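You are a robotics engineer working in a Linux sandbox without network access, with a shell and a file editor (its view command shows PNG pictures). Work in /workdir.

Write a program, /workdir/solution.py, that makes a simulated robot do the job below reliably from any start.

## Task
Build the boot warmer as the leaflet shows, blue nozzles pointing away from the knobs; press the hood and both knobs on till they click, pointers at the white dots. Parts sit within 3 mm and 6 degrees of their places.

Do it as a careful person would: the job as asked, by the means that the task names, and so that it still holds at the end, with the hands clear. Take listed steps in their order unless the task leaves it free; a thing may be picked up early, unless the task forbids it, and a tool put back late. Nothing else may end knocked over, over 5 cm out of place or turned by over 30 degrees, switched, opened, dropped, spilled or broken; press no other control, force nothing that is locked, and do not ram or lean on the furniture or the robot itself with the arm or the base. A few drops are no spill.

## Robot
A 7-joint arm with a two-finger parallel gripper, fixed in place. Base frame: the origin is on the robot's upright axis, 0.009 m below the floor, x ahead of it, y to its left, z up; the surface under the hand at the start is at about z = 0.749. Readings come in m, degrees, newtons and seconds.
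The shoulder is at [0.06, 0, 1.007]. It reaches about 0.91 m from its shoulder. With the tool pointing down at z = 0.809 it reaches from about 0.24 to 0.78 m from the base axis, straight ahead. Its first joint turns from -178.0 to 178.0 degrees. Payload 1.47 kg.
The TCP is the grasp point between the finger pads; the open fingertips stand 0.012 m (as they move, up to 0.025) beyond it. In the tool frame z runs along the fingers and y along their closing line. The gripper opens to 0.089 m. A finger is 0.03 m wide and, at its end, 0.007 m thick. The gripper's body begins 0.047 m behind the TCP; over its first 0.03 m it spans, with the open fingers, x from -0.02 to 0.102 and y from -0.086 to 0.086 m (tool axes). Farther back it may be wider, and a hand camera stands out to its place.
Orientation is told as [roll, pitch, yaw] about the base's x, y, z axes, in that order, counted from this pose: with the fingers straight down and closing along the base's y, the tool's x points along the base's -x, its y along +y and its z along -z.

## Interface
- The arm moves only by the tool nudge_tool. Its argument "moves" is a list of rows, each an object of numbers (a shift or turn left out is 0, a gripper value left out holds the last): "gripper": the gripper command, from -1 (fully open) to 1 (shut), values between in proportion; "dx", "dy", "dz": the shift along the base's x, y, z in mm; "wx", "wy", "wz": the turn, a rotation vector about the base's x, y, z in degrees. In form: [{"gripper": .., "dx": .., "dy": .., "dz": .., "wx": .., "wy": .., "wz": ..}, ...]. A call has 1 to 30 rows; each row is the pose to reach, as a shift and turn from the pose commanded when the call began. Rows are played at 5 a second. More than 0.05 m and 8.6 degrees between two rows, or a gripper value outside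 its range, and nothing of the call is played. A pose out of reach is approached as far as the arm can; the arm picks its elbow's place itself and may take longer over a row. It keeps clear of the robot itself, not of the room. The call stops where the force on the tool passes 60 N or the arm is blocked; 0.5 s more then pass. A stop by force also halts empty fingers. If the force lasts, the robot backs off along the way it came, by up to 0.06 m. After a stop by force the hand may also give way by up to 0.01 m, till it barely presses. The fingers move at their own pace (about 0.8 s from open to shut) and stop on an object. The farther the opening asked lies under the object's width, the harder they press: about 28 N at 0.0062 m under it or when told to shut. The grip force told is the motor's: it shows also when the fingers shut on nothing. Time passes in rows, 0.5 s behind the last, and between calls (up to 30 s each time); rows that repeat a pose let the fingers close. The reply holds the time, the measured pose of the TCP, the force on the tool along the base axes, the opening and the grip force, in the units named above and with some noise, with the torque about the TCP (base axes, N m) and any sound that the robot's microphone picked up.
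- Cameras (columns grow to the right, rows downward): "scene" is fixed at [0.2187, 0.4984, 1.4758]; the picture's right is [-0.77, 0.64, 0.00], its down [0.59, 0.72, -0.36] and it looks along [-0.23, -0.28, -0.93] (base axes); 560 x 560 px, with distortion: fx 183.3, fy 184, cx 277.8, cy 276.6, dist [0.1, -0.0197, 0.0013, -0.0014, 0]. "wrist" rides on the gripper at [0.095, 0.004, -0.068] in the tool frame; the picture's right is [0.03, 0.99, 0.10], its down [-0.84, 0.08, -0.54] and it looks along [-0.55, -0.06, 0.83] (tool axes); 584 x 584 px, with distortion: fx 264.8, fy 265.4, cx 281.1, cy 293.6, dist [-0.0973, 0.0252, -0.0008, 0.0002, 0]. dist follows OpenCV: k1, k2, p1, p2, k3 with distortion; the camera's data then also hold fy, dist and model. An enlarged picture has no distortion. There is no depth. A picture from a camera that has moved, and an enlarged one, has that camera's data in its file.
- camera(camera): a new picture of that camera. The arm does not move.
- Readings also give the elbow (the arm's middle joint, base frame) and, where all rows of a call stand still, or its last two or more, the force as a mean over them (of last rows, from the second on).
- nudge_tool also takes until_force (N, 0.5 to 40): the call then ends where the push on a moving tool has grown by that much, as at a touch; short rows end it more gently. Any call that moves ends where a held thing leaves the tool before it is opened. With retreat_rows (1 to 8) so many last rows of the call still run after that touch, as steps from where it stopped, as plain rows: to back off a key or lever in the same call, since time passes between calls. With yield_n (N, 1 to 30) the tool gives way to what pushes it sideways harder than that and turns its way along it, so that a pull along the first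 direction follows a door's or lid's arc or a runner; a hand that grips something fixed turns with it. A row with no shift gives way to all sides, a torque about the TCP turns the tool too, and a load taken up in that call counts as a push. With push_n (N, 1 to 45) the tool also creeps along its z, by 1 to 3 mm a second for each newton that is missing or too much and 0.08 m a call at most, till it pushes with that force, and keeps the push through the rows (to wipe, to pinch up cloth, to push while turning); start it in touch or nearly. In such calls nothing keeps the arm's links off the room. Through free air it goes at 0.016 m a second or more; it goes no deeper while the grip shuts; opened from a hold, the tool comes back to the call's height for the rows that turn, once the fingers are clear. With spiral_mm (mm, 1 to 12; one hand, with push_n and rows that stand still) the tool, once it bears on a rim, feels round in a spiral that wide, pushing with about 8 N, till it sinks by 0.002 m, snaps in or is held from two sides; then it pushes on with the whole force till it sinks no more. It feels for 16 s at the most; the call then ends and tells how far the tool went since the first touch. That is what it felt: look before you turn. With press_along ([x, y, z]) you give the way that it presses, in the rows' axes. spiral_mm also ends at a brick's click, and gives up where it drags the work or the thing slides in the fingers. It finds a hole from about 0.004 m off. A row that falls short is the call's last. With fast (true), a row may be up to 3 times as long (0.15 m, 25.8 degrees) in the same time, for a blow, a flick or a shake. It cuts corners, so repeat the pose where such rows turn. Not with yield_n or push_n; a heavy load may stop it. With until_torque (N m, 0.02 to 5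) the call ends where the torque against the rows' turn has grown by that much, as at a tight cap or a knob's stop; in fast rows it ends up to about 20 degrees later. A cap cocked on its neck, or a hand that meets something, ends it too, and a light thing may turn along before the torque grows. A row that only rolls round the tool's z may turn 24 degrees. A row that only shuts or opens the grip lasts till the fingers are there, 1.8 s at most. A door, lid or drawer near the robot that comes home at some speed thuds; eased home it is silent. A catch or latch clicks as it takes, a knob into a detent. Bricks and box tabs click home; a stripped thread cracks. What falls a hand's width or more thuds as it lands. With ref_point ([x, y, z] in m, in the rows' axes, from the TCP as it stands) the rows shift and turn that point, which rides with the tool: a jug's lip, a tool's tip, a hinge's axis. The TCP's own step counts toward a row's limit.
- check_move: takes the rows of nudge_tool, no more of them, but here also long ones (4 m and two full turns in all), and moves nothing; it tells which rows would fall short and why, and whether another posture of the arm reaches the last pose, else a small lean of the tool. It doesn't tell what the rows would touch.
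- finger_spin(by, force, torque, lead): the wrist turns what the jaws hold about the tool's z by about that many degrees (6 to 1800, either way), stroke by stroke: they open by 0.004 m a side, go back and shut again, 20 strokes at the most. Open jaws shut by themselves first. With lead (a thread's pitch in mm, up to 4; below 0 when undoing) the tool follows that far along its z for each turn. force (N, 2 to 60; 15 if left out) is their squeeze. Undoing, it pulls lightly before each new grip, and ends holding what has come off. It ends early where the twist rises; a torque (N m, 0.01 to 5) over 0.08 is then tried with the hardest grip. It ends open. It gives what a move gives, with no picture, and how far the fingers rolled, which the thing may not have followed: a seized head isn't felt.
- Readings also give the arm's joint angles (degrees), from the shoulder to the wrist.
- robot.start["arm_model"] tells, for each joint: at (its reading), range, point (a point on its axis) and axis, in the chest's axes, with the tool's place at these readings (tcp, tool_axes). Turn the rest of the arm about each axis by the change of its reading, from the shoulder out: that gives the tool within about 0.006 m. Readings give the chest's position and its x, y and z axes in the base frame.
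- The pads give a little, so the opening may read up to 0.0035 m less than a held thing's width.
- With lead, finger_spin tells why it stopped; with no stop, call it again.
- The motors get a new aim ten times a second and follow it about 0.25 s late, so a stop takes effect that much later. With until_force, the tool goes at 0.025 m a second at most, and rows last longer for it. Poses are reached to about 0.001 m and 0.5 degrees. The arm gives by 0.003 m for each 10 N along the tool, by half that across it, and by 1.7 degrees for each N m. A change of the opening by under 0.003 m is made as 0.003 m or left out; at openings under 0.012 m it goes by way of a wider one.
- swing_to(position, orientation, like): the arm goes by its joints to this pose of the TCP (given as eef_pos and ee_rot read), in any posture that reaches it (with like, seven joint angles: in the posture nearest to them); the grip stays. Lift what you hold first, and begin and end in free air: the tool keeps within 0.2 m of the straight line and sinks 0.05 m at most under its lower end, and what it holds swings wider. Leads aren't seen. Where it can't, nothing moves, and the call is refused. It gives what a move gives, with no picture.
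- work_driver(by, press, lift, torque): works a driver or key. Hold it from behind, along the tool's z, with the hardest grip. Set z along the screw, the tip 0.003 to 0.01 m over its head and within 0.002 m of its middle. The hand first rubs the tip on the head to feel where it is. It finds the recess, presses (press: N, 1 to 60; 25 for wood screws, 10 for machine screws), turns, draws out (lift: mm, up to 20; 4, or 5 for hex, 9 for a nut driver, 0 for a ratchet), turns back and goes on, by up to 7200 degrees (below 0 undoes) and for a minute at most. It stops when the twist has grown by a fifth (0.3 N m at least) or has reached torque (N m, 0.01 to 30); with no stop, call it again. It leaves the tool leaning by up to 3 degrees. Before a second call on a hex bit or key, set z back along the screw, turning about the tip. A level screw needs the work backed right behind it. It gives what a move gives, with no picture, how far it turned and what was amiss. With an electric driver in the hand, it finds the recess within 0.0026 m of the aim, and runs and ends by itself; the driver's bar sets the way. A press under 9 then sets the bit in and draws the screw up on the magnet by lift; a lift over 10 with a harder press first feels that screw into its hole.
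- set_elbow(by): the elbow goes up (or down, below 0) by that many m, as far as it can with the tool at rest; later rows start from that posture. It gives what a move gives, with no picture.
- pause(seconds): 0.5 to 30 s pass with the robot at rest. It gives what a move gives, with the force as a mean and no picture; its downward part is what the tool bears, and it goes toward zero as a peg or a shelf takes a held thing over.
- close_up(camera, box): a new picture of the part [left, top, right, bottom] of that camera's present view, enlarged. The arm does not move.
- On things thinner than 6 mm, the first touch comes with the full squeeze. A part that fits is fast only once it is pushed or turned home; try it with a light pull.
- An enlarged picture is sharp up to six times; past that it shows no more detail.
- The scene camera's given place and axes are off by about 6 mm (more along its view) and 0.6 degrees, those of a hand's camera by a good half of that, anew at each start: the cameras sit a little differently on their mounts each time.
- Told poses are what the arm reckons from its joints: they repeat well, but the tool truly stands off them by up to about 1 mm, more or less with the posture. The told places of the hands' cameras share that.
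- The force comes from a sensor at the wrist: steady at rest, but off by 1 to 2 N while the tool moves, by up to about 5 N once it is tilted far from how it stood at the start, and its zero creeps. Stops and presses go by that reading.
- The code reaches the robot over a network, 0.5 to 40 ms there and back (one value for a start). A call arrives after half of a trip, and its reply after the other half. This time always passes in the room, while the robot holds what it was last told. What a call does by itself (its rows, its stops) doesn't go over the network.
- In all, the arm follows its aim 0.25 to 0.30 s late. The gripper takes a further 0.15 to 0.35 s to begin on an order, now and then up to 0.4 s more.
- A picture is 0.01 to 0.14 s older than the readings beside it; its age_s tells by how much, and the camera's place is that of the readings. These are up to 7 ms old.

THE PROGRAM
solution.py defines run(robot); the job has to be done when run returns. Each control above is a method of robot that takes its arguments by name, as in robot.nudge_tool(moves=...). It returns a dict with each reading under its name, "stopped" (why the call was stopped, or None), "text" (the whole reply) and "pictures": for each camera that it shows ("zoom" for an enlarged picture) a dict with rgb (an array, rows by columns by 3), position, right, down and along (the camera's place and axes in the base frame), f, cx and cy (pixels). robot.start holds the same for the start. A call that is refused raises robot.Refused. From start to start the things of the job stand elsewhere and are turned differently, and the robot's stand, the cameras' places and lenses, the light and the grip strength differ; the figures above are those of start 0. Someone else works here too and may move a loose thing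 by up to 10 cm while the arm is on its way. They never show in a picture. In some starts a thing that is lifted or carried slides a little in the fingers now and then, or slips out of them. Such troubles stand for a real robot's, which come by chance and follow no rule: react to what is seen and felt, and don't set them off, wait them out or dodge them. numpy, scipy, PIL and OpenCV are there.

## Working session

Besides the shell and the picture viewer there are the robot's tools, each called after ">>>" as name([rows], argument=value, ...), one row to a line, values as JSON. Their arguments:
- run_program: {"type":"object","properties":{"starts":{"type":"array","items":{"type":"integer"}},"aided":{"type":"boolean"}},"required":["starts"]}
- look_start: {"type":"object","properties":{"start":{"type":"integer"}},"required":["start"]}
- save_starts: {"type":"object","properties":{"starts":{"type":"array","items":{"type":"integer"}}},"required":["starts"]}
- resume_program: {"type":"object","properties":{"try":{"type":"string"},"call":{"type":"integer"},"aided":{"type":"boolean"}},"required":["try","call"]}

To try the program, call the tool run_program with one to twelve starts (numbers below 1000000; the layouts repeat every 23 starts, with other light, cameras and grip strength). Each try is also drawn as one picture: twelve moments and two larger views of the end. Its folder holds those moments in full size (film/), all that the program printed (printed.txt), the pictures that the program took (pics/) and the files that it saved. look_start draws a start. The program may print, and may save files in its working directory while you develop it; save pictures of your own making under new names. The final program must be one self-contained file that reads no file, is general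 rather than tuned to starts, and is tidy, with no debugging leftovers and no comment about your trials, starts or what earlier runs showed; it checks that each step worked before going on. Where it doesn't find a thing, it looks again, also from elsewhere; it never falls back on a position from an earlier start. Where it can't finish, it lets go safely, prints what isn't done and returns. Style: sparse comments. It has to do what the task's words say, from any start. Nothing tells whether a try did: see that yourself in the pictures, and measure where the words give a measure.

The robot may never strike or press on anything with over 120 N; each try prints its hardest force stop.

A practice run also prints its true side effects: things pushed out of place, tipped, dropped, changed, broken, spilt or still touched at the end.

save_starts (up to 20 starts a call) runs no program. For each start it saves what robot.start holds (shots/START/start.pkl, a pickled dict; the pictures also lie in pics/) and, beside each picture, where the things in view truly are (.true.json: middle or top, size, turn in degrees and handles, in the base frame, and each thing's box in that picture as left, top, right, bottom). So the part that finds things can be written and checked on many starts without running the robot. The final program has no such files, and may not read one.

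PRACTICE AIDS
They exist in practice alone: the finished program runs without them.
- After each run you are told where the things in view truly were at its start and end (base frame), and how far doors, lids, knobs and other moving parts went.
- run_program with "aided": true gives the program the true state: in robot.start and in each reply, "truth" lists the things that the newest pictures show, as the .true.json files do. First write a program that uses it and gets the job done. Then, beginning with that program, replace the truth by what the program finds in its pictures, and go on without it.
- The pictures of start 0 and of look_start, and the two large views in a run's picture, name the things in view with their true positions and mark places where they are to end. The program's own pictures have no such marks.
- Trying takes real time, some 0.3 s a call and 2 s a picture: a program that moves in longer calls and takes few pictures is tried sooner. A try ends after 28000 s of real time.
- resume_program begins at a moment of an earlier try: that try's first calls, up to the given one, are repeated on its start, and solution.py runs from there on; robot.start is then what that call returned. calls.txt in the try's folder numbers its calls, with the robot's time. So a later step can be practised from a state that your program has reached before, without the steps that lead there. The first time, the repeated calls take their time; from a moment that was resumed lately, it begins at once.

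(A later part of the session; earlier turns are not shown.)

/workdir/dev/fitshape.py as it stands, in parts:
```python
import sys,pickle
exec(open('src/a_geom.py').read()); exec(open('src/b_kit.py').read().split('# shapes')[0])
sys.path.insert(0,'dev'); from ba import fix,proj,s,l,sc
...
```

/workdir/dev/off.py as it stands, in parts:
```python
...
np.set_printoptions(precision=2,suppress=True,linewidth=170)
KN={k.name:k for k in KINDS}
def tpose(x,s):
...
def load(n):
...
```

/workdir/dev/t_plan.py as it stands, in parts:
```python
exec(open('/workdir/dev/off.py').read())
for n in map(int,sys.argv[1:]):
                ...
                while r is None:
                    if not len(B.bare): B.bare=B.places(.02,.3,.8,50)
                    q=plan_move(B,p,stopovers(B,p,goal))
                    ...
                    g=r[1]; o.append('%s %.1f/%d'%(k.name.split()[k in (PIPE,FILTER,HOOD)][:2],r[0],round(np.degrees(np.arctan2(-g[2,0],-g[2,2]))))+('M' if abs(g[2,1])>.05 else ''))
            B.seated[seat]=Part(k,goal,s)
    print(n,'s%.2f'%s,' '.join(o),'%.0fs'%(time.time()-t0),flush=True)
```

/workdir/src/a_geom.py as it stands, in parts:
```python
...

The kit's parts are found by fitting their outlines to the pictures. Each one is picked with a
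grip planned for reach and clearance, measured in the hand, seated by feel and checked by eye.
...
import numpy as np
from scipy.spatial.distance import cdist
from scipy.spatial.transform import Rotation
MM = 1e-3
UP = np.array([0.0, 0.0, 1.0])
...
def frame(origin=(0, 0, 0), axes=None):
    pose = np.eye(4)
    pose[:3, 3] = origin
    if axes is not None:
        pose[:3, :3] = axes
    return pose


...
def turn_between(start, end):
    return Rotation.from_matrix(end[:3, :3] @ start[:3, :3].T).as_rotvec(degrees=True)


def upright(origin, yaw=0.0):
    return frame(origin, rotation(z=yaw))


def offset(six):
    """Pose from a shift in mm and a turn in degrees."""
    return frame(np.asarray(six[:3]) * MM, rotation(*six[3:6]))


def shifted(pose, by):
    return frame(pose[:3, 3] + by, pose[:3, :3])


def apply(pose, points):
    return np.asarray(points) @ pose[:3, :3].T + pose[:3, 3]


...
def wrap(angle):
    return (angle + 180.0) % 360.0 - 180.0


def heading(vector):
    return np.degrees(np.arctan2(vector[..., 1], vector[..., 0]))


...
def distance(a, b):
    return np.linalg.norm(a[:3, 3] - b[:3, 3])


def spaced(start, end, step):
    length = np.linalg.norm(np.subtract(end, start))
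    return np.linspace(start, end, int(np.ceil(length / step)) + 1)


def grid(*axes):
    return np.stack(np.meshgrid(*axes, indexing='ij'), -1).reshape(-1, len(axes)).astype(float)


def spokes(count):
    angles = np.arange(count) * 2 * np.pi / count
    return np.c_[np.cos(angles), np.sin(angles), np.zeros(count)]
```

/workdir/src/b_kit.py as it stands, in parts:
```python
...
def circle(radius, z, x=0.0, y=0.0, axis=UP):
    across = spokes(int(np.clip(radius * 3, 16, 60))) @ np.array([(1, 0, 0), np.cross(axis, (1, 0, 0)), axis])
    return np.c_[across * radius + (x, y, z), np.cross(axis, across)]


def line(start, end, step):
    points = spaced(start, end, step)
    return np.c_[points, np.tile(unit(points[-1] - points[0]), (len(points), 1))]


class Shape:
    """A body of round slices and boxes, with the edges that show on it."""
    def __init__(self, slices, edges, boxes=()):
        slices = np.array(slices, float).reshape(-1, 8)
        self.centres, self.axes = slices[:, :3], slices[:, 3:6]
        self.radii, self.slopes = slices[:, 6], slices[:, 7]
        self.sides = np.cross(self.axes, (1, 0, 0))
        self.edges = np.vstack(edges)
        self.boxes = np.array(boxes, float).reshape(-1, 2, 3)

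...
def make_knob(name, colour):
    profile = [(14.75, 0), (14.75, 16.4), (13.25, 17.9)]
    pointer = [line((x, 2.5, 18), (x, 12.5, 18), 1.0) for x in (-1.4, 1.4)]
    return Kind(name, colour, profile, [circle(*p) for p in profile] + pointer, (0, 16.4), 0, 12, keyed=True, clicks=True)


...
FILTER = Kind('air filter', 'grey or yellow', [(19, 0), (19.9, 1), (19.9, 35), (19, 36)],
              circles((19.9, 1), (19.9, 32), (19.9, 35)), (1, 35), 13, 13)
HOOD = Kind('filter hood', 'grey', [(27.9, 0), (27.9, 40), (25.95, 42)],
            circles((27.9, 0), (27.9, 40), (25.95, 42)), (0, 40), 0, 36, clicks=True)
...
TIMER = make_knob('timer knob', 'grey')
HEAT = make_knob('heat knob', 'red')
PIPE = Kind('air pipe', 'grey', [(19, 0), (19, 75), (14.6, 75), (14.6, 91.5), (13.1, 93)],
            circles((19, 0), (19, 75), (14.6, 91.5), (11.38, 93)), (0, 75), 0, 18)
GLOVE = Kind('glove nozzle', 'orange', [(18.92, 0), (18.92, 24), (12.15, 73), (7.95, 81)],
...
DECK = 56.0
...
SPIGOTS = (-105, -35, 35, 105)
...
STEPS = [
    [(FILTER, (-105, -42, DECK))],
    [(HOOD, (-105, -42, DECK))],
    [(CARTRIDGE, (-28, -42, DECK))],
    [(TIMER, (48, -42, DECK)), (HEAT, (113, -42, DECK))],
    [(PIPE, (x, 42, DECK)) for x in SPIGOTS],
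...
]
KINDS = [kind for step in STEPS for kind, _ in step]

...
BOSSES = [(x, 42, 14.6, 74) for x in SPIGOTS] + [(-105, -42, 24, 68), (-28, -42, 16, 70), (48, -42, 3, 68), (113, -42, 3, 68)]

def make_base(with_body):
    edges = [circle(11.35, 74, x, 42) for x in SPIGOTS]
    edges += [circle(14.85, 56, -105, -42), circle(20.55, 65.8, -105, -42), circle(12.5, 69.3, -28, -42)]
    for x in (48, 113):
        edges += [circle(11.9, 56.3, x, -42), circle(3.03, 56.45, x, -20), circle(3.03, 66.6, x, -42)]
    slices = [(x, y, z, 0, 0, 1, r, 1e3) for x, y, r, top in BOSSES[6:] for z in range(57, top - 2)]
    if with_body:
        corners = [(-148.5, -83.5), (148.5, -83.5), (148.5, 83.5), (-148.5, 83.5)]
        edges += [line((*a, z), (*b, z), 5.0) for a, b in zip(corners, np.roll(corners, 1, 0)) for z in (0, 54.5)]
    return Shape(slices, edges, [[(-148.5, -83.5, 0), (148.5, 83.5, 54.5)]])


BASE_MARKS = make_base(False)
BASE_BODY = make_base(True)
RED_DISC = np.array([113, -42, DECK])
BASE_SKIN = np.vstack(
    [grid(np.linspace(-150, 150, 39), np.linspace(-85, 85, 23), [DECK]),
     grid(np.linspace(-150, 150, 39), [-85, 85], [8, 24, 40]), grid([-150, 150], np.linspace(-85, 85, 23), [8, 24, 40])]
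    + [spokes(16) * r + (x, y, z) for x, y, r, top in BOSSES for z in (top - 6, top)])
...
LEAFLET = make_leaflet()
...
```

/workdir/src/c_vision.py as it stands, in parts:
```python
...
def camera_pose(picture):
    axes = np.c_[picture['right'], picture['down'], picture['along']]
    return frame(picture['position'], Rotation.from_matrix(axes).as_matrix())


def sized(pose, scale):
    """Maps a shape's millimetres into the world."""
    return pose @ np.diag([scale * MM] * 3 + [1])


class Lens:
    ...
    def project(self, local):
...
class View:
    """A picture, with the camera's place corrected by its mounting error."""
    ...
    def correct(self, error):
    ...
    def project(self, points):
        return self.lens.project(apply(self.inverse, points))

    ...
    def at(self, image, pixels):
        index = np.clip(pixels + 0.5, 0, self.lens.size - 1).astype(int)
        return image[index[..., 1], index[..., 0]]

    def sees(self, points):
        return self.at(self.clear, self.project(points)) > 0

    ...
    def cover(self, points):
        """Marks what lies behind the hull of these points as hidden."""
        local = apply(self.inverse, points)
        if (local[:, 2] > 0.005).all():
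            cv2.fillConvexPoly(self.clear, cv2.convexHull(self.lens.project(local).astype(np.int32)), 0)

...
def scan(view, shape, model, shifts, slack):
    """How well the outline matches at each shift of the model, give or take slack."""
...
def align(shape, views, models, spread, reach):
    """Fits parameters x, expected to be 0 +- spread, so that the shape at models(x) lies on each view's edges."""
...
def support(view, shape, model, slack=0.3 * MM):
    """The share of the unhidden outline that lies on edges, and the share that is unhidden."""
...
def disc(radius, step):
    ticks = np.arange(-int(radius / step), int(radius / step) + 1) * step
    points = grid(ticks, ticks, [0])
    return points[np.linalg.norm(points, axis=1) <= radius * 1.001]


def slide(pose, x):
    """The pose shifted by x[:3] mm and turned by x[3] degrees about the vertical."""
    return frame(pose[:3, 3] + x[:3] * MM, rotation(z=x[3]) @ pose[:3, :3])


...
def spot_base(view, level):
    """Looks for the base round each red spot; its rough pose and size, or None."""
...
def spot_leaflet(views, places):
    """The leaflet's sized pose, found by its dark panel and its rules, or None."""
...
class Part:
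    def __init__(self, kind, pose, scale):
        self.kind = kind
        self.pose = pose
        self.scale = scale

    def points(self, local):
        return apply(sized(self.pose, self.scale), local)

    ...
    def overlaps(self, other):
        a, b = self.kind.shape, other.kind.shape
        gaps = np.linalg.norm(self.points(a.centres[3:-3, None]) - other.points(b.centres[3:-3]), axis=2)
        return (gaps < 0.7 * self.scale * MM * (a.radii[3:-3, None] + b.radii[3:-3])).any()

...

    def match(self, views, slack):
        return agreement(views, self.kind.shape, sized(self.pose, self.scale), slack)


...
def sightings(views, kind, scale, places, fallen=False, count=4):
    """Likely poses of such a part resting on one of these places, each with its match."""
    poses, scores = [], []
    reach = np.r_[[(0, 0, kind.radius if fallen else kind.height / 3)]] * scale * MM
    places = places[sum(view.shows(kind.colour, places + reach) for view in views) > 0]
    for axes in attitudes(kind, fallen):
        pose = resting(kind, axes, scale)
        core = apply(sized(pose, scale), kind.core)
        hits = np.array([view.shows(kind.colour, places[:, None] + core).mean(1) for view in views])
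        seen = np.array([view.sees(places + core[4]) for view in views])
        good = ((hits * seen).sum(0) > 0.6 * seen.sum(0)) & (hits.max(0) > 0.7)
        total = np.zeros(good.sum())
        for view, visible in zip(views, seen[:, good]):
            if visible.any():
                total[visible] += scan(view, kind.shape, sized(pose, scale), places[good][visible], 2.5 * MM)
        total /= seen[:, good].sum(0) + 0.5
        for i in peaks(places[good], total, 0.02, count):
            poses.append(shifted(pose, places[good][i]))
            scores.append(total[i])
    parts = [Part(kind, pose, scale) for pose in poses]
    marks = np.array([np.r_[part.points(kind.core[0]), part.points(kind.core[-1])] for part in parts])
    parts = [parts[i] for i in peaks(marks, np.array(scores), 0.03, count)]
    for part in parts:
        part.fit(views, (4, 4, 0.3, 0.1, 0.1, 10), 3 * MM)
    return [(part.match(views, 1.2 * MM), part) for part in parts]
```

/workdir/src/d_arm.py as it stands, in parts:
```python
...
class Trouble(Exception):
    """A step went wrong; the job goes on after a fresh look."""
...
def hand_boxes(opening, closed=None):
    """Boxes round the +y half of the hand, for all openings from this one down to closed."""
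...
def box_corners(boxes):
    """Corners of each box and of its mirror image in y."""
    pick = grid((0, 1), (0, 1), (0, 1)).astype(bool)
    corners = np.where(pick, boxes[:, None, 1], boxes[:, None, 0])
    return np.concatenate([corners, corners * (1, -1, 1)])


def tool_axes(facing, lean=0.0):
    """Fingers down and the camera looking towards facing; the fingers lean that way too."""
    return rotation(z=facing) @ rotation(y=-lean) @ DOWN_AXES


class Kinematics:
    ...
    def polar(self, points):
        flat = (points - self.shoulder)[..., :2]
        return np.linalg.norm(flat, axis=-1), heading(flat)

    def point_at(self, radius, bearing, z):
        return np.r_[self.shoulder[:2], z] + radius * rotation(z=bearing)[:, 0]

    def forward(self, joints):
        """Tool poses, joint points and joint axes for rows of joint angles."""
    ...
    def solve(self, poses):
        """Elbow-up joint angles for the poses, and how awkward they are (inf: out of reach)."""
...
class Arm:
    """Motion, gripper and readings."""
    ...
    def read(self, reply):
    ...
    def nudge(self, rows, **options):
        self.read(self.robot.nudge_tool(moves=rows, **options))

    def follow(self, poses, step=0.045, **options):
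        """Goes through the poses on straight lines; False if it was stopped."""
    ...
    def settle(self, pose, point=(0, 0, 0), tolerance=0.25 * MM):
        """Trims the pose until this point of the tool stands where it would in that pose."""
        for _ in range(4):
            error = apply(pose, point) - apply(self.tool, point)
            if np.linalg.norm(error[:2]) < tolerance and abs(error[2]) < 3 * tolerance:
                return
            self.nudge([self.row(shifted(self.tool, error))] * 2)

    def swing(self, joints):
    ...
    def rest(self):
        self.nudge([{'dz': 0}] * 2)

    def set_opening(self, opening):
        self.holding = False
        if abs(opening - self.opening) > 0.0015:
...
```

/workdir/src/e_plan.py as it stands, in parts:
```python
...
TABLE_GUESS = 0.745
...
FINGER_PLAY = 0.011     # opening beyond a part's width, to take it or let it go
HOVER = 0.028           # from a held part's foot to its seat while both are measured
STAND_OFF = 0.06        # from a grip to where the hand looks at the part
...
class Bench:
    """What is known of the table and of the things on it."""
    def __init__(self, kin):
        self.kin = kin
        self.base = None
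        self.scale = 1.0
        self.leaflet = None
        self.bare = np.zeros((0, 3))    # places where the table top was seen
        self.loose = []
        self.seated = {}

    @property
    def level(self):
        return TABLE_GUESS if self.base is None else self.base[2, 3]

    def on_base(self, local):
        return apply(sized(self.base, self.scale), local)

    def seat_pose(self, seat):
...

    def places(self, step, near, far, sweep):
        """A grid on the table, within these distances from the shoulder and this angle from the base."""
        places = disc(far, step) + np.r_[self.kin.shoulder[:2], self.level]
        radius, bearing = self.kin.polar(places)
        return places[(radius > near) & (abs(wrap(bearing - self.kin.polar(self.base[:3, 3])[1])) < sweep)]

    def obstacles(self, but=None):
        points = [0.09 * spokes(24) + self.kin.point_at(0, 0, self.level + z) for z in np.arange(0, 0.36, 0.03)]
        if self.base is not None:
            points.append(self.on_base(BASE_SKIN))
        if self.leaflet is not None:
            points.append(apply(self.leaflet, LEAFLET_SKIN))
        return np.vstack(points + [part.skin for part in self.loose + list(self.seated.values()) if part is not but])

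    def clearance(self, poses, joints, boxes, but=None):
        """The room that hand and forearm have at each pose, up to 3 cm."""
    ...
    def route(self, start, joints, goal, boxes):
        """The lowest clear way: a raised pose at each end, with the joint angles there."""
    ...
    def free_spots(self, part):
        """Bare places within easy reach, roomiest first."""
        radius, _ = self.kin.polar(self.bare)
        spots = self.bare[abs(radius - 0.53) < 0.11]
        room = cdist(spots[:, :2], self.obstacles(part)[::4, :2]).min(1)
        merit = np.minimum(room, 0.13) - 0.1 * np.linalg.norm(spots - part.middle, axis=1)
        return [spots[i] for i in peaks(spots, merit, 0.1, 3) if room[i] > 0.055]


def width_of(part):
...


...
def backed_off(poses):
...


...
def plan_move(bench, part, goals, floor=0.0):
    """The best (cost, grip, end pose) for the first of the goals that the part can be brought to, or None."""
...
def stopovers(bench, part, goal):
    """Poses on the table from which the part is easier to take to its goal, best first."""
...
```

```bash
cd /workdir && python3 - <<'EOF'
p='src/b_kit.py'; s=open(p).read()
s=s.replace("        slices = np.array(slices, float).reshape(-1, 8)\n","        self.slices = slices = np.array(slices, float).reshape(-1, 8)\n")
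old=s[s.index("def make_base(with_body):"):s.index("RED_DISC")]
s=s.replace(old,'''def assembly(seats=()):
    """The shape of the base with these seats filled."""
    edges = [circle(11.35, 74, x, 42) for x in SPIGOTS]
    edges += [circle(14.85, 56, -105, -42), circle(20.55, 65.8, -105, -42), circle(12.5, 69.3, -28, -42)]
    for x in (48, 113):
        edges += [circle(11.9, 56.3, x, -42), circle(3.03, 56.45, x, -20), circle(3.03, 66.6, x, -42)]
    corners = [(-148.5, -83.5), (148.5, -83.5), (148.5, 83.5), (-148.5, 83.5)]
    edges += [line((*a, z), (*b, z), 5.0) for a, b in zip(corners, np.roll(corners, 1, 0)) for z in (0, 54.5)]
    edges += [kind.shape.edges + np.r_[place, np.zeros(3)] for kind, place in seats]
    slices = [(x, y, z, 0, 0, 1, r, 1e3) for x, y, r, top in BOSSES[6:] for z in range(57, top - 2)]
    slices += [kind.shape.slices + np.r_[place, np.zeros(5)] for kind, place in seats]
    return Shape(np.vstack(slices), edges, [[(-148.5, -83.5, 0), (148.5, 83.5, 54.5)]])


BASE = assembly()
''').replace("KINDS = [kind for step in STEPS for kind, _ in step]","SEATS = [seat for step in STEPS for seat in step]")
open(p,'w').write(s)
p='src/c_vision.py'; s=open(p).read().replace('BASE_BODY','BASE')
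s=s.replace('''    def match(self, views, slack):''','''    def find_pointer(self, views):
        """Turns an upright knob so that its +y lies along the white line on its top."""
        ways = spokes(90)
        probes = self.points(ways[:, None] * np.arange(5, 12)[:, None] + (0, 0, self.kind.height))
        views = [view for view in views if view.sees(probes).all()] or views
        white = sum(view.at(view.tone, view.project(probes))[..., 1:].mean((1, 2)) for view in views)
        white = sum(np.roll(white, i) for i in range(-2, 3))
        self.pose = self.pose @ upright((0, 0, 0), heading(ways[white.argmax()]) - 90)

    def match(self, views, slack):''')
old=s[s.index("    for part in parts:\n        part.fit(views, (4, 4"):]
s=s.replace(old,'''    for part in parts:
        part.fit(views, (4, 4, 0.3, 0.1, 0.1, 10), 3 * MM)
        if fallen:
            part.fit(views, (2, 2, 2, 4, 4, 4), 2 * MM)
        elif kind in KNOBS:
            part.find_pointer(views)
    return [(part.match(views, 1.2 * MM), part) for part in parts]


def choose(candidates, wanted, least):
    """The best matching parts that don't overlap, and the kinds still wanted after that."""
    chosen, wanted = [], list(wanted)
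    for match, part in sorted(candidates, key=lambda candidate: -candidate[0]):
        if match > least and part.kind in wanted and not any(part.overlaps(other) for other in chosen):
            chosen.append(part)
            wanted.remove(part.kind)
    return chosen, wanted


''')
open(p,'w').write(s)
p='src/b_kit.py'; s=open(p).read()
s=s.replace("HEAT = make_knob('heat knob', 'red')\n","HEAT = make_knob('heat knob', 'red')\nKNOBS = (TIMER, HEAT)\n"); open(p,'w').write(s)
p='src/e_plan.py'; s=open(p).read()
s=s.replace('''        self.bare = np.zeros((0, 3))    # places where the table top was seen
        self.loose = []
        self.seated = {}

    @property
    def level(self):
        return TABLE_GUESS if self.base is None else self.base[2, 3]
''','''        self.level = TABLE_GUESS
        self.footings = []      # where things have stood; the table spans at least these
        self.loose = []
        self.filled = []
''').replace('''    def places(self''','''    def seated(self, seat):
        return Part(seat[0], self.seat_pose(seat), self.scale)

    def places(self''').replace("self.loose + list(self.seated.values()) if","self.loose + [*map(self.seated, self.filled)] if")
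s=s.replace('''        radius, _ = self.kin.polar(self.bare)
        spots = self.bare[abs(radius - 0.53) < 0.11]
''','''        spots = self.places(0.015, 0.36, 0.66, 70)
        spots = spots[Delaunay(np.array(self.footings)[:, :2]).find_simplex(spots[:, :2]) >= 0]
''').replace("if room[i] > 0.055]","if room[i] > 0.05]").replace("- 0.1 * np.linalg.norm(spots - part.middle, axis=1)","- 0.1 * np.linalg.norm(spots - part.middle, axis=1) - 0.3 * abs(self.kin.polar(spots)[0] - 0.53)")
open(p,'w').write(s)
p='src/a_geom.py'; s=open(p).read()
s=s.replace("from scipy.spatial.distance","from scipy.spatial import Delaunay\nfrom scipy.spatial.distance"); open(p,'w').write(s)
p='dev/off.py'; s=open(p).read().replace('BASE_BODY','BASE').replace("KN={k.name:k for k in KINDS}","KINDS=[k for k,_ in SEATS]; KN={k.name:k for k in KINDS}"); open(p,'w').write(s)
p='dev/t_plan.py'; s=open(p).read().replace("if not len(B.bare): B.bare=B.places(.02,.3,.8,50)","B.footings=[x['centre'] for x in T]").replace("B.seated[seat]=Part(k,goal,s)","B.filled.append(seat)"); open(p,'w').write(s)
EOF
cat >> src/d_arm.py <<'EOF'
class HandCamera:
    def __init__(self, robot, arm):
        picture = robot.start['pictures']['wrist']
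        self.robot, self.arm = robot, arm
        self.lens = Lens(picture)
        self.mount = np.linalg.inv(arm.tool) @ camera_pose(picture)
        self.error = np.eye(4)
        self.warmth = 0.7

    def look(self, points=None):
        """A new view: the whole picture, or enlarged round these points."""
        if points is None:
            picture = self.robot.camera(camera='wrist')['pictures']['wrist']
        else:
            pixels = self.lens.project(apply(np.linalg.inv(self.arm.tool @ self.mount @ self.error), points))
            half = np.clip(np.ptp(pixels, axis=0).max() / 2 + 20, 50, self.lens.size.min() / 2 - 2)
            middle = np.clip((pixels.min(0) + pixels.max(0)) / 2, half, self.lens.size - half)
            box = np.r_[middle - half, middle + half].astype(int).tolist()
            picture = self.robot.close_up(camera='wrist', box=box)['pictures']['zoom']
        return View(picture, self.error, apply(self.arm.tool, box_corners(hand_boxes(self.arm.opening)[:6])), self.warmth)

    def aimed_at(self, target, facing, lean, distance):
        """The tool pose from which the target shows just clear of the fingers."""
        axes = tool_axes(facing, lean)
        return frame(target - axes @ apply(self.mount, (0, -0.15 * distance, distance)), axes)


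EOF
cat > src/f_job.py <<'EOF'
# ---------------------------------------------------------------- the job

class Job:
    def __init__(self, robot):
        self.robot = robot
        self.arm = Arm(robot)
        self.kin = self.arm.kin
        self.camera = HandCamera(robot, self.arm)
        self.bench = Bench(self.kin)
        self.calibrated = False
        self.held = None
        self.grip = None    # the tool's pose in the held part's frame

    # ---- getting about

    def boxes(self):
        boxes = hand_boxes(self.arm.opening)
        if not self.arm.holding:
            return boxes
        skin = apply(sized(np.linalg.inv(self.grip), self.held.scale), self.held.kind.skin)
        skin[:, 1] = abs(skin[:, 1])
        return np.vstack([boxes, [[skin.min(0), skin.max(0)]]])

    def travel(self, goal):
        arm = self.arm
        if distance(arm.tool, goal) > 0.015 or np.linalg.norm(turn_between(arm.tool, goal)) > 8:
            (up, over), joints = self.bench.route(arm.tool, arm.joints, goal, self.boxes())
            arm.move(up)
            if arm.holding:
                arm.follow([*self.kin.forward(spaced(*joints, 7)[1:-1])[0], over], 0.03)
            else:
                arm.swing(joints[1])
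            if distance(arm.tool, over) > 0.02:
                raise Trouble('the arm was held up on its way')
        arm.move(goal)
        arm.rest()

    def views_from(self, poses):
        """Yields a view from each of the poses that can be reached."""
        for pose in poses:
            joints, strain = self.kin.solve(pose)
            if np.isfinite(strain[0]) and self.bench.clearance(pose[None], joints, self.boxes())[0] > 0.025:
                self.travel(pose)
                yield self.camera.look()

    def lookout(self, radius, bearing):
        height = self.bench.level + 0.37 + 0.08 * self.arm.holding
        return frame(self.kin.point_at(radius, bearing, height), tool_axes(bearing + 180, -28))

    # ---- finding things

    def search_base(self):
        scene = View(self.robot.camera(camera='scene')['pictures']['scene'])
        sweep = self.views_from(self.lookout(0.44, bearing) for bearing in (60, 20, -20, -60, -100, 0, 40, 100))
        for view in itertools.chain([scene], sweep):
            found = spot_base(view, self.bench.level)
            if found:
                self.bench.base, self.bench.scale = found
                return
        raise Trouble('the base is not in sight')

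    def survey(self, variation):
        """Looks over the whole table and renews what is known of it."""
        bench = self.bench
        if not self.calibrated:
            self.search_base()
        bearing = self.kin.polar(bench.base[:3, 3])[1] + 9 * variation
        side = np.sign(wrap(self.kin.polar(self.arm.tool[:3, 3])[1] - bearing)) or 1
        ring = ((0.35, 52), (0.33, 18), (0.33, -18), (0.35, -52), (0.52, -35), (0.5, 0), (0.52, 35))
        views = list(self.views_from(self.lookout(r + 0.04 * variation, bearing + side * b) for r, b in ring))
        self.locate_base(views)
        bench.leaflet = spot_leaflet(views[-3:], bench.places(0.012, 0.4, 1.1, 70))
        if not self.calibrated:
            views += self.calibrate(views)
        self.locate_parts(views)

    def locate_base(self, views):
        bench = self.bench
        shape = assembly(bench.filled)
        nearest = sorted(views, key=lambda view: distance(view.pose, bench.base))[:3]
        scales = [bench.scale] if self.calibrated else np.arange(0.91, 1.13, 0.03)
        for radius, turns in ((0.03, (-3, 0, 3)), (0.14, range(-44, 45, 4))):
            shifts, options = disc(radius, 0.005), []
            for turn, scale in itertools.product(turns, scales):
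                pose = bench.base @ upright((0, 0, 0), turn)
                scores = sum(scan(view, BASE, sized(pose, scale), shifts, 0.005) for view in nearest)
                options.append((scores.max(), shifted(pose, shifts[scores.argmax()]), scale))
            _, pose, scale = max(options, key=lambda option: option[0])
            if self.adopt_base(views, shape, pose, scale, 8):
                return
        raise Trouble('the base is not where it was')

    def adopt_base(self, views, shape, pose, scale, reach):
        """Refines the base's pose and, until they are known, its size and the camera's mounting error."""
        def models(x):
            model = sized(slide(pose, x), scale * (1 + x[4] / 100))
            return [view.pose @ np.linalg.inv(offset(x[5:])) @ view.inverse @ model for view in views]

        doubt = 1e-3 if self.calibrated else 1
        x = align(shape, views, models, np.r_[10, 10, 12 * doubt, 3, np.array([4, 4, 4, 4, 0.5, 0.5, 0.5]) * doubt], reach)
        fit, seen = np.transpose([support(view, shape, model, MM) for view, model in zip(views, models(x))])
        if fit @ seen < 0.4 * seen.sum():
            return False
        bench = self.bench
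        bench.base, bench.scale = slide(pose, x), scale * (1 + x[4] / 100)
        bench.level = bench.base[2, 3]
        self.camera.error = self.camera.error @ offset(x[5:])
        for view in views:
            view.correct(self.camera.error)
        return True

    def calibrate(self, views):
        """Views the base from near and from several sides, which shows how the camera sits on the hand."""
        bench = self.bench
        middle = bench.on_base((0, 0, DECK))
        inward = self.kin.polar(middle)[1] + 180
        stations = ((100, 5, 0.24), (50, -45, 0.23), (0, 5, 0.22), (0, -50, 0.24), (-50, -45, 0.23), (-100, 5, 0.24))
        near = list(self.views_from(self.camera.aimed_at(middle, inward + turn, *rest) for turn, *rest in stations))
        if len(near) < 2 or not self.adopt_base(views + near, BASE, bench.base, bench.scale, 6):
            raise Trouble('the base does not show clearly')
        around = bench.on_base(np.r_[spokes(40) * (220, 150, 0), spokes(40) * (300, 170, 0)])
        tones = np.vstack([view.at(view.tone, view.project(around))[view.sees(around)] for view in views])
        self.camera.warmth = np.median(tones[:, 0] - tones[:, 2])
        for view in views + near:
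            view.warmth = self.camera.warmth
        self.calibrated = True
        return near

    def locate_parts(self, views):
        bench = self.bench
        wanted = [seat[0] for seat in SEATS if seat not in bench.filled]
        if self.arm.holding:
            wanted.remove(self.held.kind)
        for view in views:
            for points in [bench.on_base(BASE_SKIN)] + [bench.seated(seat).skin for seat in bench.filled]:
                view.cover(points)
        table = bench.places(0.004, 0.18, 1.0, 80)
        candidates, missing = [], wanted
        for fallen in (False, True):
            for kind in set(missing):
                candidates += sightings(views, kind, bench.scale, table, fallen, wanted.count(kind) + 4)
            _, missing = choose(candidates, wanted, 0.55)
        bench.loose, _ = choose(candidates, wanted, 0.4)
        bench.footings += [part.middle for part in bench.loose] + list(bench.on_base(grid((-150, 150), (-85, 85), [0])))

    # ---- picking

    def plan(self, seats):
        """The next move: a part, the grip on it, where it goes, and the seat that fills (None on the way)."""
        bench = self.bench
        parts = [part for part in bench.loose if any(part.kind is kind for kind, _ in seats)]
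        for part in sorted(parts, key=lambda part: part.tilt / 90 - self.kin.polar(part.middle)[0]):
            move = self.plan_for(part, [seat for seat in seats if seat[0] is part.kind])
            if move:
                return (part, *move)
        raise Trouble(f'found no {seats[0][0].name} that can be taken')

    def plan_for(self, part, seats):
        bench = self.bench
        seat = max(seats, key=lambda seat: self.kin.polar(bench.on_base(seat[1]))[0])
        goal = bench.seat_pose(seat)
        direct = plan_move(bench, part, [goal], part.kind.sunk * part.scale * MM)
        if direct and (direct[0] < 5.5 or part.restaged):
            return direct[1], direct[2], seat
        staged = plan_move(bench, part, stopovers(bench, part, goal))
        if staged:
            return staged[1], staged[2], None
        return direct and (direct[1], direct[2], seat)

    def inspect(self, part):
        view = self.camera.look(part.skin)
        shifts = disc(0.008, 0.001)
        scores = scan(view, part.kind.shape, sized(part.pose, part.scale), shifts, MM)
        part.pose = shifted(part.pose, shifts[scores.argmax()])
        if part.kind in KNOBS and part.tilt < 30:
            part.find_pointer([view])
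        part.fit([view], (2, 2, 0.3, 0.2, 0.2, 8), 1.5 * MM)
        if part.match([view], 0.6 * MM) < 0.4:
            raise Trouble(f'the {part.kind.name} is not where it was')

    def pick(self, seats):
        arm = self.arm
        part, grip, end, seat = self.plan(seats)
        arm.set_opening(width_of(part) + FINGER_PLAY)
        for _ in range(3):
            before = part.pose
            self.travel(backed_off(part.pose @ grip))
            self.inspect(part)
            if distance(before, part.pose) < 0.003 and np.linalg.norm(turn_between(before, part.pose)) < 5:
                break
            grip, end, seat = self.plan_for(part, [s for s in seats if s[0] is part.kind]) or (grip, end, seat)
        arm.move(backed_off(part.pose @ grip))
        if not arm.follow([part.pose @ grip], 0.005, until_force=8):
            raise Trouble(f'the hand met something at the {part.kind.name}')
        arm.nudge([{'gripper': 1}])
        if abs(arm.opening - width_of(part) + 0.002) > 0.006:
            raise Trouble(f'the fingers missed the {part.kind.name}')
        arm.holding = True
        self.bench.loose.remove(part)
        self.held, self.grip = part, grip
        arm.move(shifted(arm.tool, STAND_OFF * UP), 0.012)
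        return end, seat

    # ---- placing

    def held_pose(self):
        return self.arm.tool @ np.linalg.inv(self.grip)

    def measure_grip(self, view):
        """Sees how the part sits in the fingers, where it may have slid or tipped."""
        part, axes = self.held, self.arm.tool[:3, :3]
        part.pose = self.held_pose()
        part.fit([view], (1, 0.5, 0.7, 0.4, 1, 1), 1.5 * MM, axes)
        self.grip = np.linalg.inv(part.pose) @ self.arm.tool
        view.cover(part.skin)

    def measure_seat(self, seat, views):
        bench = self.bench
        shape, pivot = assembly(bench.filled), bench.seat_pose(seat)
        base = sized(np.linalg.inv(pivot) @ bench.base, bench.scale)
        x = align(shape, views, lambda x: [pivot @ offset(x) @ base] * len(views), (2, 2, 1, 0.15, 0.15, 0.5), 6)
        if agreement(views, shape, pivot @ offset(x) @ base, 0.6 * MM) < 0.35:
            raise Trouble('the base is not where it was')
        return pivot @ offset(x)

    def aim(self, goal):
        """The tool pose that puts the held part at the goal; a round part keeps its spin."""
        if not self.held.kind.keyed:
            goal = upright(goal[:3, 3], heading(self.held_pose()[:3, 0]))
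        return goal @ self.grip

    def place(self, end, seat):
        arm, part = self.arm, self.held
        entry = part.kind.entry * part.scale * MM
        self.travel(shifted(end @ self.grip, (entry + HOVER) * UP))
        part.pose = self.held_pose()
        views = [self.camera.look(np.r_[part.skin, self.bench.on_base(seat[1] + 25 * spokes(8))]), self.camera.look()]
        self.measure_grip(views[0])
        views[1].cover(part.skin)
        goal = self.measure_seat(seat, views)
        home = self.aim(goal)
        ready = shifted(home, (entry + 0.004) * UP)
        arm.move(ready, 0.01)
        arm.settle(ready, np.linalg.inv(self.grip)[:3, 3])
        self.insert(home, goal)
        self.release()
        self.bench.filled.append(seat)

    def insert(self, home, goal):
        arm = self.arm
        arm.clicked = False
        arm.follow([shifted(home, -0.006 * UP)], 0.002, until_force=6)
        if self.held_pose()[2, 3] - goal[2, 3] > 0.006:
            arm.nudge([{'dz': 0}] * 3, push_n=10, spiral_mm=3, press_along=[0, 0, -1])
        for force in (15, 25, 35, 45):
            if self.held.kind.clicks and not arm.clicked:
                arm.nudge([{'dz': 0}] * 6, push_n=force, press_along=[0, 0, -1])

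    def put_down(self, end):
        arm, part = self.arm, self.held
        self.travel(shifted(end @ self.grip, HOVER * UP))
        part.pose = self.held_pose()
        self.measure_grip(self.camera.look(part.skin))
        arm.move(shifted(end @ self.grip, 0.006 * UP), 0.01)
        arm.follow([shifted(end @ self.grip, -0.004 * UP)], 0.002, until_force=4)
        part.pose, part.restaged = end, True
        self.bench.loose.append(part)
        self.release()

    def release(self):
        self.arm.set_opening(self.arm.opening + FINGER_PLAY)
        self.arm.move(backed_off(self.arm.tool), 0.012)

    # ---- the whole

    def open_seats(self):
        """The seats of the first step that isn't complete."""
        return next(filter(None, ([seat for seat in step if seat not in self.bench.filled] for step in STEPS)), [])

    def build(self):
        self.survey(0)
        while self.open_seats():
            end, seat = self.pick(self.open_seats())
            if seat:
                self.place(end, seat)
            else:
                self.put_down(end)


def run(robot):
    Job(robot).build()
EOF
python3 - <<'EOF'
p='/workdir/src/c_vision.py'; s=open(p).read()
s=s.replace("        self.scale = scale\n\n    def points","        self.scale = scale\n        self.restaged = False\n\n    def points"); open(p,'w').write(s)
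EOF
cat > dev/dbg.py <<'EOF'


# ---- dev instrumentation
import pickle, time, traceback, sys, re
np.set_printoptions(precision=2, suppress=True, linewidth=170)
LOG = []; EV = []; J = {}
class Tap:
    def __init__(s, r): s.r = r; s.start = r.start; s.Refused = r.Refused; s.n = 0; s.t = 0; s.truth = r.start.get('truth')
    def __getattr__(s, name):
        def f(**kw):
            s.n += 1
            try: r = getattr(s.r, name)(**kw)
            except s.Refused as e: print('  REFUSED', s.n, name, e); raise
            s.t = r.get('time_s', s.t); s.truth = r.get('truth') or s.truth
            if 'eef_pos' in r:
                opts = {k: v for k, v in kw.items() if k not in ('moves', 'position', 'orientation', 'like', 'press_along')}
                extra = ' | '.join(l for l in r['text'].split('\n') if l and not re.match(r'(time_s|eef_pos|ee_rot|force|mean force|wrist_torque|opening|gripper_force|joint angles|elbow|chest)', l))
                LOG.append((s.n, name, opts, {k: v for k, v in r.items() if k not in ('pictures', 'truth')}))
                if r['stopped'] or opts and (J['job'].arm.holding or 'push_n' in opts) or re.search('heard|sound|click|thud|short', extra):
                    print('    #%d t%.0f %s p%s F%s o%.1f %s' % (s.n, s.t, opts, np.array(r['eef_pos']) * 1e3, np.array(r.get('mean force', r['force'])), r['opening'] * 1e3, extra[:230]))
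            return r
        return f
_vi = View.__init__
def vi(self, picture, *a, **k):
    _vi(self, picture, *a, **k); self.picture = picture; self.n = J['tap'].n if J else 0
View.__init__ = vi
def pack(o):
    if isinstance(o, View): return ('VIEW', dict(o.picture, rgb=cv2.imencode('.png', o.picture['rgb'])[1]), np.linalg.inv(o.told) @ o.pose, o.hand, o.warmth, o.n)
    if isinstance(o, Part): return ('PART', o.kind.name, o.pose.copy(), o.scale)
    if isinstance(o, Kind): return ('KIND', o.name)
    if isinstance(o, (list, tuple)): return type(o)(pack(x) for x in o)
    return o
def state():
    j = J['job']; b = j.bench
    return pack([b.base, b.scale, b.level, b.leaflet, list(b.loose), list(b.filled), list(b.footings), j.held, j.grip, j.arm.tool, j.arm.joints, j.arm.opening, j.arm.holding])
_look = HandCamera.look
def look(self, *a, **k):
    v = _look(self, *a, **k); EV.append((sys._getframe(1).f_code.co_name, pack(v), state(), J['tap'].truth)); J['view'] = v; return v
HandCamera.look = look
def six(a, b):
    d = np.linalg.inv(a) @ b; return np.r_[d[:3, 3] / MM, turn_between(np.eye(4), d)]
def hook(cls, name, before=None, after=None):
    f = getattr(cls, name, None)
    if f is None: return
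    def g(self, *a, **k):
        t = time.process_time(); m = before(self, *a) if before else None; r = None
        try:
            r = f(self, *a, **k); return r
        finally:
            if after:
                o = after(self, m, r, *a)
                if o is not None: print('  %s #%d %s [%.0fs]' % (name, J['tap'].n, o, time.process_time() - t))
    setattr(cls, name, g)
_ag = agreement
def agreement(*a): J['ag'] = _ag(*a); return J['ag']
_ch = choose
def choose(c, w, l):
    r = _ch(c, w, l); J['ch'] = ' '.join('%s%s%.2f' % (p.kind.name.split()[p.kind in (PIPE, FILTER, HOOD)][:2], '' if p.tilt < 20 else '~', m) for m, p in c if p in r[0]) + ' miss ' + str([k.name for k in r[1]]) + ' next ' + ' '.join('%s%.2f' % (p.kind.name[:6], m) for m, p in sorted(c, key=lambda x: -x[0]) if m > .33 and not any(p.overlaps(o) for o in r[0])); return r
hook(Job, 'adopt_base', None, lambda s, m, r, *a: '%s base %s yaw %.1f s %.4f err %s n%d' % (r, s.bench.base[:3, 3] * 1e3, heading(s.bench.base[:3, 0]), s.bench.scale, six(np.eye(4), s.camera.error), len(a[0])))
hook(Job, 'locate_parts', None, lambda s, m, r, *a: J.get('ch', '') + (' NO LEAFLET' if s.bench.leaflet is None else ''))
hook(Job, 'plan', None, lambda s, m, r, *a: r and '== %s r%.2f tilt %.0f -> %s t%.0f' % (r[0].kind.name, s.kin.polar(r[0].middle)[0], np.degrees(np.arctan2(-r[1][2, 0], -r[1][2, 2])), r[3] and r[3][1], J['tap'].t))
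hook(Job, 'inspect', lambda s, p: p.pose, lambda s, m, r, p: '%s m%.2f' % (six(m, p.pose), J['ag']))
hook(Job, 'measure_grip', lambda s, *a: s.grip, lambda s, m, r, v: '%s m%.2f' % (-six(m, s.grip), (v.correct(s.camera.error), s.held.match([v], .4 * MM), v.cover(s.held.skin))[1]))
hook(Job, 'measure_seat', lambda s, seat, v: s.bench.seat_pose(seat), lambda s, m, r, *a: '%s m%.2f' % (r is not None and six(m, r), J['ag']))
hook(Job, 'insert', None, lambda s, m, r, home, goal: 'foot %s click %s q%s' % (six(goal, s.held_pose()), s.arm.clicked, s.arm.joints.round()))
def run(robot):
    J['tap'] = tap = Tap(robot); J['job'] = job = Job(tap); t = time.process_time()
    try: job.build()
    except Exception: traceback.print_exc(file=sys.stdout)
    pickle.dump(({k: v for k, v in robot.start.items() if k != 'pictures'}, EV, LOG, state()), open('ev.pkl', 'wb'))
    print('\n' * 60 + 'END filled %d calls %d t %.0f cpu %.0f' % (len(job.bench.filled), tap.n, tap.t, time.process_time() - t))
EOF
dev/build.sh dev/dbg.py
```

```text
(no output)
```

>>> run_program(starts=[46])

```text
start 46: the program ran to its end; ended at 266 s after 171 calls; force stops 2, the hardest at 60 N; side effects: none; picture: runs/009_start46/film.png
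truly, at the start (base frame, m): blower base middle [0.301, 0.466, 0.786], turned -38.0 degrees; air pipe middle [-0.046, 0.474, 0.796], turned 134.0 degrees; air pipe middle [0.006, 0.636, 0.796], turned -84.0 degrees; air pipe middle [0.017, 0.501, 0.796], turned -49.0 degrees; air pipe middle [0.532, 0.376, 0.796], turned -24.0 degrees; air pipe middle [0.439, 0.584, 0.796], turned -30.0 degrees; air pipe middle [0.44, 0.207, 0.796], turned 118.0 degrees; glove nozzle middle [-0.026, 0.729, 0.79], turned 0.0 degrees; boot nozzle middle [0.551, 0.454, 0.786], turned 34.0 degrees; glove nozzle middle [0.159, 0.63, 0.79], turned -46.0 degrees; boot nozzle middle [0.549, 0.203, 0.786], turned -116.0 degrees; air filter middle [0.203, 0.363, 0.767], turned -1.0 degrees; scent cartridge middle [0.196, 0.296, 0.768], turned 86.0 degrees; filter hood middle [0.334, 0.251, 0.77], turned -168.0 degrees; timer knob middle [0.452, 0.133, 0.758], turned 141.0 degrees; heat knob middle [0.295, 0.204, 0.758], turned 57.0 degrees
truly, at the end (base frame, m): blower base middle [0.301, 0.466, 0.786], turned -39.0 degrees; air pipe middle [-0.046, 0.474, 0.796], turned 134.0 degrees; air pipe middle [0.006, 0.636, 0.796], turned -84.0 degrees; air pipe middle [0.017, 0.501, 0.796], turned -49.0 degrees; air pipe middle [0.532, 0.376, 0.796], turned -24.0 degrees; air pipe middle [0.439, 0.584, 0.796], turned -30.0 degrees; air pipe middle [0.44, 0.207, 0.796], turned 118.0 degrees; glove nozzle middle [-0.026, 0.729, 0.79], turned 0.0 degrees; boot nozzle middle [0.551, 0.454, 0.786], turned 34.0 degrees; glove nozzle middle [0.159, 0.63, 0.79], turned -46.0 degrees; boot nozzle middle [0.549, 0.203, 0.786], turned -116.0 degrees; scent cartridge middle [0.251, 0.45, 0.833],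 turned -74.0 degrees; filter hood middle [0.192, 0.499, 0.827], turned 93.0 degrees; timer knob middle [0.313, 0.403, 0.817], turned -38.0 degrees; heat knob middle [0.295, 0.204, 0.758], turned 57.0 degrees; leaflet middle [0.6, 0.646, 0.875], turned -45.0 degrees
m': 3} p[250.1 449.7 859.7] F[-0.38 -0.33  7.99] o23.5 joints allow a turn about the tool's z of: [270.0, -100.0] | the tool went since the first touch: [-0.0023, -0.0019, -0.004] | stops so far: 2, the hardest at 60 N | stopped in row 3: it sank and bears again, or is held from two s
  insert #140 foot [  -0.77   -0.23    8.38    2.02    3.09 -120.64] click False q[ 80.  10. -13. 125.   3.  42. -76.] [0s]
  plan #142 == timer knob r0.41 tilt -0 -> (48, -42, 56.0) t218 [1s]
  inspect #148 [ 0.94 -0.14  0.02 -0.01  0.01  0.21] m0.92 [0s]
  measure_grip #159 [ 0.26  0.99 -0.25  0.15 -0.1   0.97] m0.90 [0s]
  measure_seat #159 [ 0.53  0.15  0.54 -0.08  0.04 -0.09] m0.58 [0s]
    #165 t255 {'until_force': 6} p[312.6 403.4 838. ] F[-0.4  0.4  0.8] o29.5 joints allow a turn about the tool's z of: [200.0, -160.0] | stops so far: 2, the hardest at 60 N | stopped in row 11: the force on the tool changed by as much as was asked; the commanded pose now lies on the row's line, as far al
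    #166 t257 {'push_n': 15} p[312.6 403.5 837.6] F[-2.65 -4.16 13.38] o29.5 joints allow a turn about the tool's z of: [200.0, -160.0] | stops so far: 2, the hardest at 60 N
    #167 t259 {'push_n': 25} p[312.7 404.8 832.4] F[-4.59 -6.35 20.48] o29.5 joints allow a turn about the tool's z of: [200.0, -190.0] | heard: snap | stops so far: 2, the hardest at 60 N
    #168 t260 {'push_n': 35} p[313.1 405.6 830.8] F[-6.55 -8.97 32.53] o29.5 joints allow a turn about the tool's z of: [220.0, -190.0] | heard: pop | stops so far: 2, the hardest at 60 N
    #169 t262 {'push_n': 45} p[313.2 405.8 830.8] F[ -9.47 -12.53  43.73] o29.5 joints allow a turn about the tool's z of: [230.0, -190.0] | stops so far: 2, the hardest at 60 N
  insert #169 foot [-1.08  2.71 -4.85 -0.03 -0.04 -0.08] click False q[ 43.  14.  16. 125.  -5.  42. -20.] [0s]
Traceback (most recent call last):
  File "solution.py", line 1433, in run
    try: job.build()
         ~~~~~~~~~^^
  File "solution.py", line 1359, in build
    self.place(end, seat)
    ~~~~~~~~~~^^^^^^^^^^^
  File "solution.py", line 1320, in place
    self.release()
    ~~~~~~~~~~~~^^
  File "solution.py", line 1346, in release
    self.arm.move(backed_off(self.arm.tool), 0.012)
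    ~~~~~~~~~~~~~^^^^^^^^^^^^^^^^^^^^^^^^^^^^^^^^^^
  File "solution.py", line 828, in move
    raise Trouble('the arm did not get there')
<run_path>.Trouble: the arm did not get there




























































END filled 3 calls 171 t 266 cpu 28
```

```bash
cd /workdir; wc -l solution.py src/*; grep -v '^$' runs/009_start46/printed.txt | sed "s/joints allow[^|]*|\?//; s/stops so far[^|]*|\?//" | head -40 | cut -c1-260; python3 - <<'EOF'
import pickle
st,EV,LOG,_=pickle.load(open('/workdir/runs/009_start46/ev.pkl','rb'))
for n,name,o,r in LOG:
    if n in (139,140,165,170,171): print(n,name,o,r['eef_pos'],r['force'],r['opening'],r['stopped'],[ (k,r[k]) for k in r if k not in ('text','stopped','eef_pos','ee_rot','force','opening','joint angles','elbow','chest position','chest axes','time_s')])
EOF
```

```text
  1436 solution.py
    87 src/a_geom.py
   203 src/b_kit.py
   371 src/c_vision.py
   221 src/d_arm.py
   192 src/e_plan.py
   291 src/f_job.py
  2801 total
  REFUSED 18 swing_to it found no way there; nothing moved
  adopt_base #37 True base [300.93 467.82 756.73] yaw -38.3 s 1.0073 err [-2.63  4.87  1.43 -0.05  0.11 -0.16] n7 [0s]
  adopt_base #62 True base [301.25 466.43 748.99] yaw -38.4 s 1.0066 err [-2.22  4.59 10.18 -0.13  0.09 -0.08] n12 [0s]
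  locate_parts #62 sc0.71 he0.79 ho0.84 gl0.66 gl0.68 fi0.85 bo0.72 bo0.63 ti0.68 pi0.81 pi0.76 pi0.79 pi0.77 pi0.70 pi0.72 miss [] next air pi0.39 filter0.36 [14s]
  plan #62 == air filter r0.39 tilt -0 -> (-105, -42, 56.0) t66 [1s]
  inspect #68 [-0.43  1.27  0.29 -0.01 -0.07 -0.01] m0.93 [0s]
  measure_grip #78 [ 0.47  0.45  0.14  0.18 -1.38  0.01] m0.79 [0s]
  measure_seat #78 [-0.12  0.61  0.19  0.02 -0.09 -0.03] m0.69 [0s]
    #84 t113 {'until_force': 6} p[192.9 498.8 848.6] F[-0.2 -0.3  0.6] o39.5  stopped in row 12: the force on the tool changed by as much as was asked; the commanded pose now lies on the row's line, as far along as the tool got
  insert #84 foot [  0.33   0.11  -0.1   -0.13   0.09 -30.08] click False q[ 67.  17.   8. 116.  -1.  46. -66.] [0s]
  plan #86 == filter hood r0.37 tilt -0 -> (-105, -42, 56.0) t116 [2s]
  inspect #92 [-1.07  0.63  0.56  0.05 -0.05  0.04] m0.92 [0s]
  measure_grip #104 [-0.7   0.61 -0.23 -0.11  0.93  0.  ] m0.52 [0s]
  measure_seat #104 [-1.06  0.25  1.26 -0.02  0.02 -0.23] m0.61 [0s]
    #110 t155 {'until_force': 6} p[191.7 499.5 845.2] F[ 1.2  0.2 -1.4] o55.3  heard: snap | stopped in row 22: the force on the tool changed by as much as was asked; the commanded pose now lies on the row's line, as far along as the tool got
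    #111 t157 {'push_n': 15} p[191.7 499.5 845.1] F[-0.08 -6.33 13.21] o55.3 
    #112 t159 {'push_n': 25} p[191.5 499.5 840.9] F[ -1.16 -10.63  21.71] o55.3 
    #113 t160 {'push_n': 35} p[190.8 499.6 828. ] F[ -1.25 -10.99  22.12] o55.3   stopped in row 6: the force on the tool passed its limit at 60 N (the readings are from after the stop); the commanded pose is now
    #114 t162 {'push_n': 45} p[190.9 499.6 828. ] F[ -2.52 -12.69  20.29] o55.3   stopped in row 5: the force on the tool passed its limit at 60 N (the readings are from after the stop); the commanded pose is now
  insert #114 foot [ -0.31   0.18 -14.39  -0.46   0.28 -59.86] click False q[ 62.  20.  14. 116.  -7.  45. -91.] [0s]
  plan #116 == scent cartridge r0.33 tilt -0 -> (-28, -42, 56.0) t165 [1s]
  inspect #122 [-1.45  0.32  0.07  0.07  0.02  0.04] m0.90 [0s]
  measure_grip #133 [-0.54  0.7  -0.52  0.02 -0.85  0.  ] m0.88 [0s]
  measure_seat #133 [ 0.06  0.76  0.58  0.03 -0.09 -0.05] m0.72 [0s]
    #139 t200 {'until_force': 6} p[252.4 451.5 863.9] F[-0.2  0.3  0.7] o23.5   stopped in row 7: the force on the tool changed by as much as was asked; the commanded pose now lies on the row's line, as far alo
    #140 t215 {'push_n': 10, 'spiral_mm': 3} p[250.1 449.7 859.7] F[-0.38 -0.33  7.99] o23.5  the tool went since the first touch: [-0.0023, -0.0019, -0.004] |  stopped in row 3: it sank and bears again, or is held from two s
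  insert #140 foot [  -0.77   -0.23    8.38    2.02    3.09 -120.64] click False q[ 80.  10. -13. 125.   3.  42. -76.] [0s]
  plan #142 == timer knob r0.41 tilt -0 -> (48, -42, 56.0) t218 [1s]
  inspect #148 [ 0.94 -0.14  0.02 -0.01  0.01  0.21] m0.92 [0s]
  measure_grip #159 [ 0.26  0.99 -0.25  0.15 -0.1   0.97] m0.90 [0s]
  measure_seat #159 [ 0.53  0.15  0.54 -0.08  0.04 -0.09] m0.58 [0s]
    #165 t255 {'until_force': 6} p[312.6 403.4 838. ] F[-0.4  0.4  0.8] o29.5   stopped in row 11: the force on the tool changed by as much as was asked; the commanded pose now lies on the row's line, as far al
    #166 t257 {'push_n': 15} p[312.6 403.5 837.6] F[-2.65 -4.16 13.38] o29.5  
    #167 t259 {'push_n': 25} p[312.7 404.8 832.4] F[-4.59 -6.35 20.48] o29.5  heard: snap | 
    #168 t260 {'push_n': 35} p[313.1 405.6 830.8] F[-6.55 -8.97 32.53] o29.5  heard: pop | 
    #169 t262 {'push_n': 45} p[313.2 405.8 830.8] F[ -9.47 -12.53  43.73] o29.5  
  insert #169 foot [-1.08  2.71 -4.85 -0.03 -0.04 -0.08] click False q[ 43.  14.  16. 125.  -5.  42. -20.] [0s]
Traceback (most recent call last):
  File "solution.py", line 1433, in run
    try: job.build()
139 nudge_tool {'until_force': 6} [0.2524, 0.4515, 0.8639] [-0.2, 0.3, 0.7] 0.0235 stopped in row 7: the force on the tool changed by as much as was asked; the commanded pose now lies on the row's line, as far along as the tool got [('wrist_torque', [-0.07, -0.08, 0.0]), ('gripper_force', 27.6), ("joints allow a turn about the tool's z of", [270.0, -100.0]), ('stops so far', '2, the hardest at 60 N'), ('stopped in row 7', "the force on the tool changed by as much as was asked; the commanded pose now lies on the row's line, as far along as the tool got")]
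140 nudge_tool {'push_n': 10, 'spiral_mm': 3} [0.2501, 0.4497, 0.8597] [-0.5, 0.3, 1.0] 0.0235 stopped in row 3: it sank and bears again, or is held from two sides; the commanded pose is now the measured one [('mean force', [-0.38, -0.33, 7.99]), ('wrist_torque', [-0.07, -0.02, 0.06]), ('gripper_force', 27.9), ("joints allow a turn about the tool's z of", [270.0, -100.0]), ('the tool went since the first touch', [-0.0023, -0.0019, -0.004]), ('stops so far', '2, the hardest at 60 N'), ('stopped in row 3', 'it sank and bears again, or is held from two sides; the commanded pose is now the measured one')]
165 nudge_tool {'until_force': 6} [0.3126, 0.4034, 0.838] [-0.4, 0.4, 0.8] 0.0295 stopped in row 11: the force on the tool changed by as much as was asked; the commanded pose now lies on the row's line, as far along as the tool got [('wrist_torque', [-0.07, -0.05, 0.01]), ('gripper_force', 28.1), ("joints allow a turn about the tool's z of", [200.0, -160.0]), ('stops so far', '2, the hardest at 60 N'), ('stopped in row 11', "the force on the tool changed by as much as was asked; the commanded pose now lies on the row's line, as far along as the tool got")]
170 nudge_tool {} [0.3131, 0.4057, 0.832] [-0.7, 0.2, 0.1] 0.0405 None [('mean force', [-0.65, 0.28, 0.44]), ('wrist_torque', [-0.03, -0.1, 0.0]), ('gripper_force', 0.0), ("joints allow a turn about the tool's z of", [200.0, -190.0]), ('stops so far', '2, the hardest at 60 N')]
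171 nudge_tool {} [0.3115, 0.4023, 0.8677] [-0.5, -0.1, -0.4] 0.0405 None [('wrist_torque', [0.01, -0.08, 0.0]), ('gripper_force', 0.1), ("joints allow a turn about the tool's z of", [200.0, -190.0]), ('stops so far', '2, the hardest at 60 N')]
```

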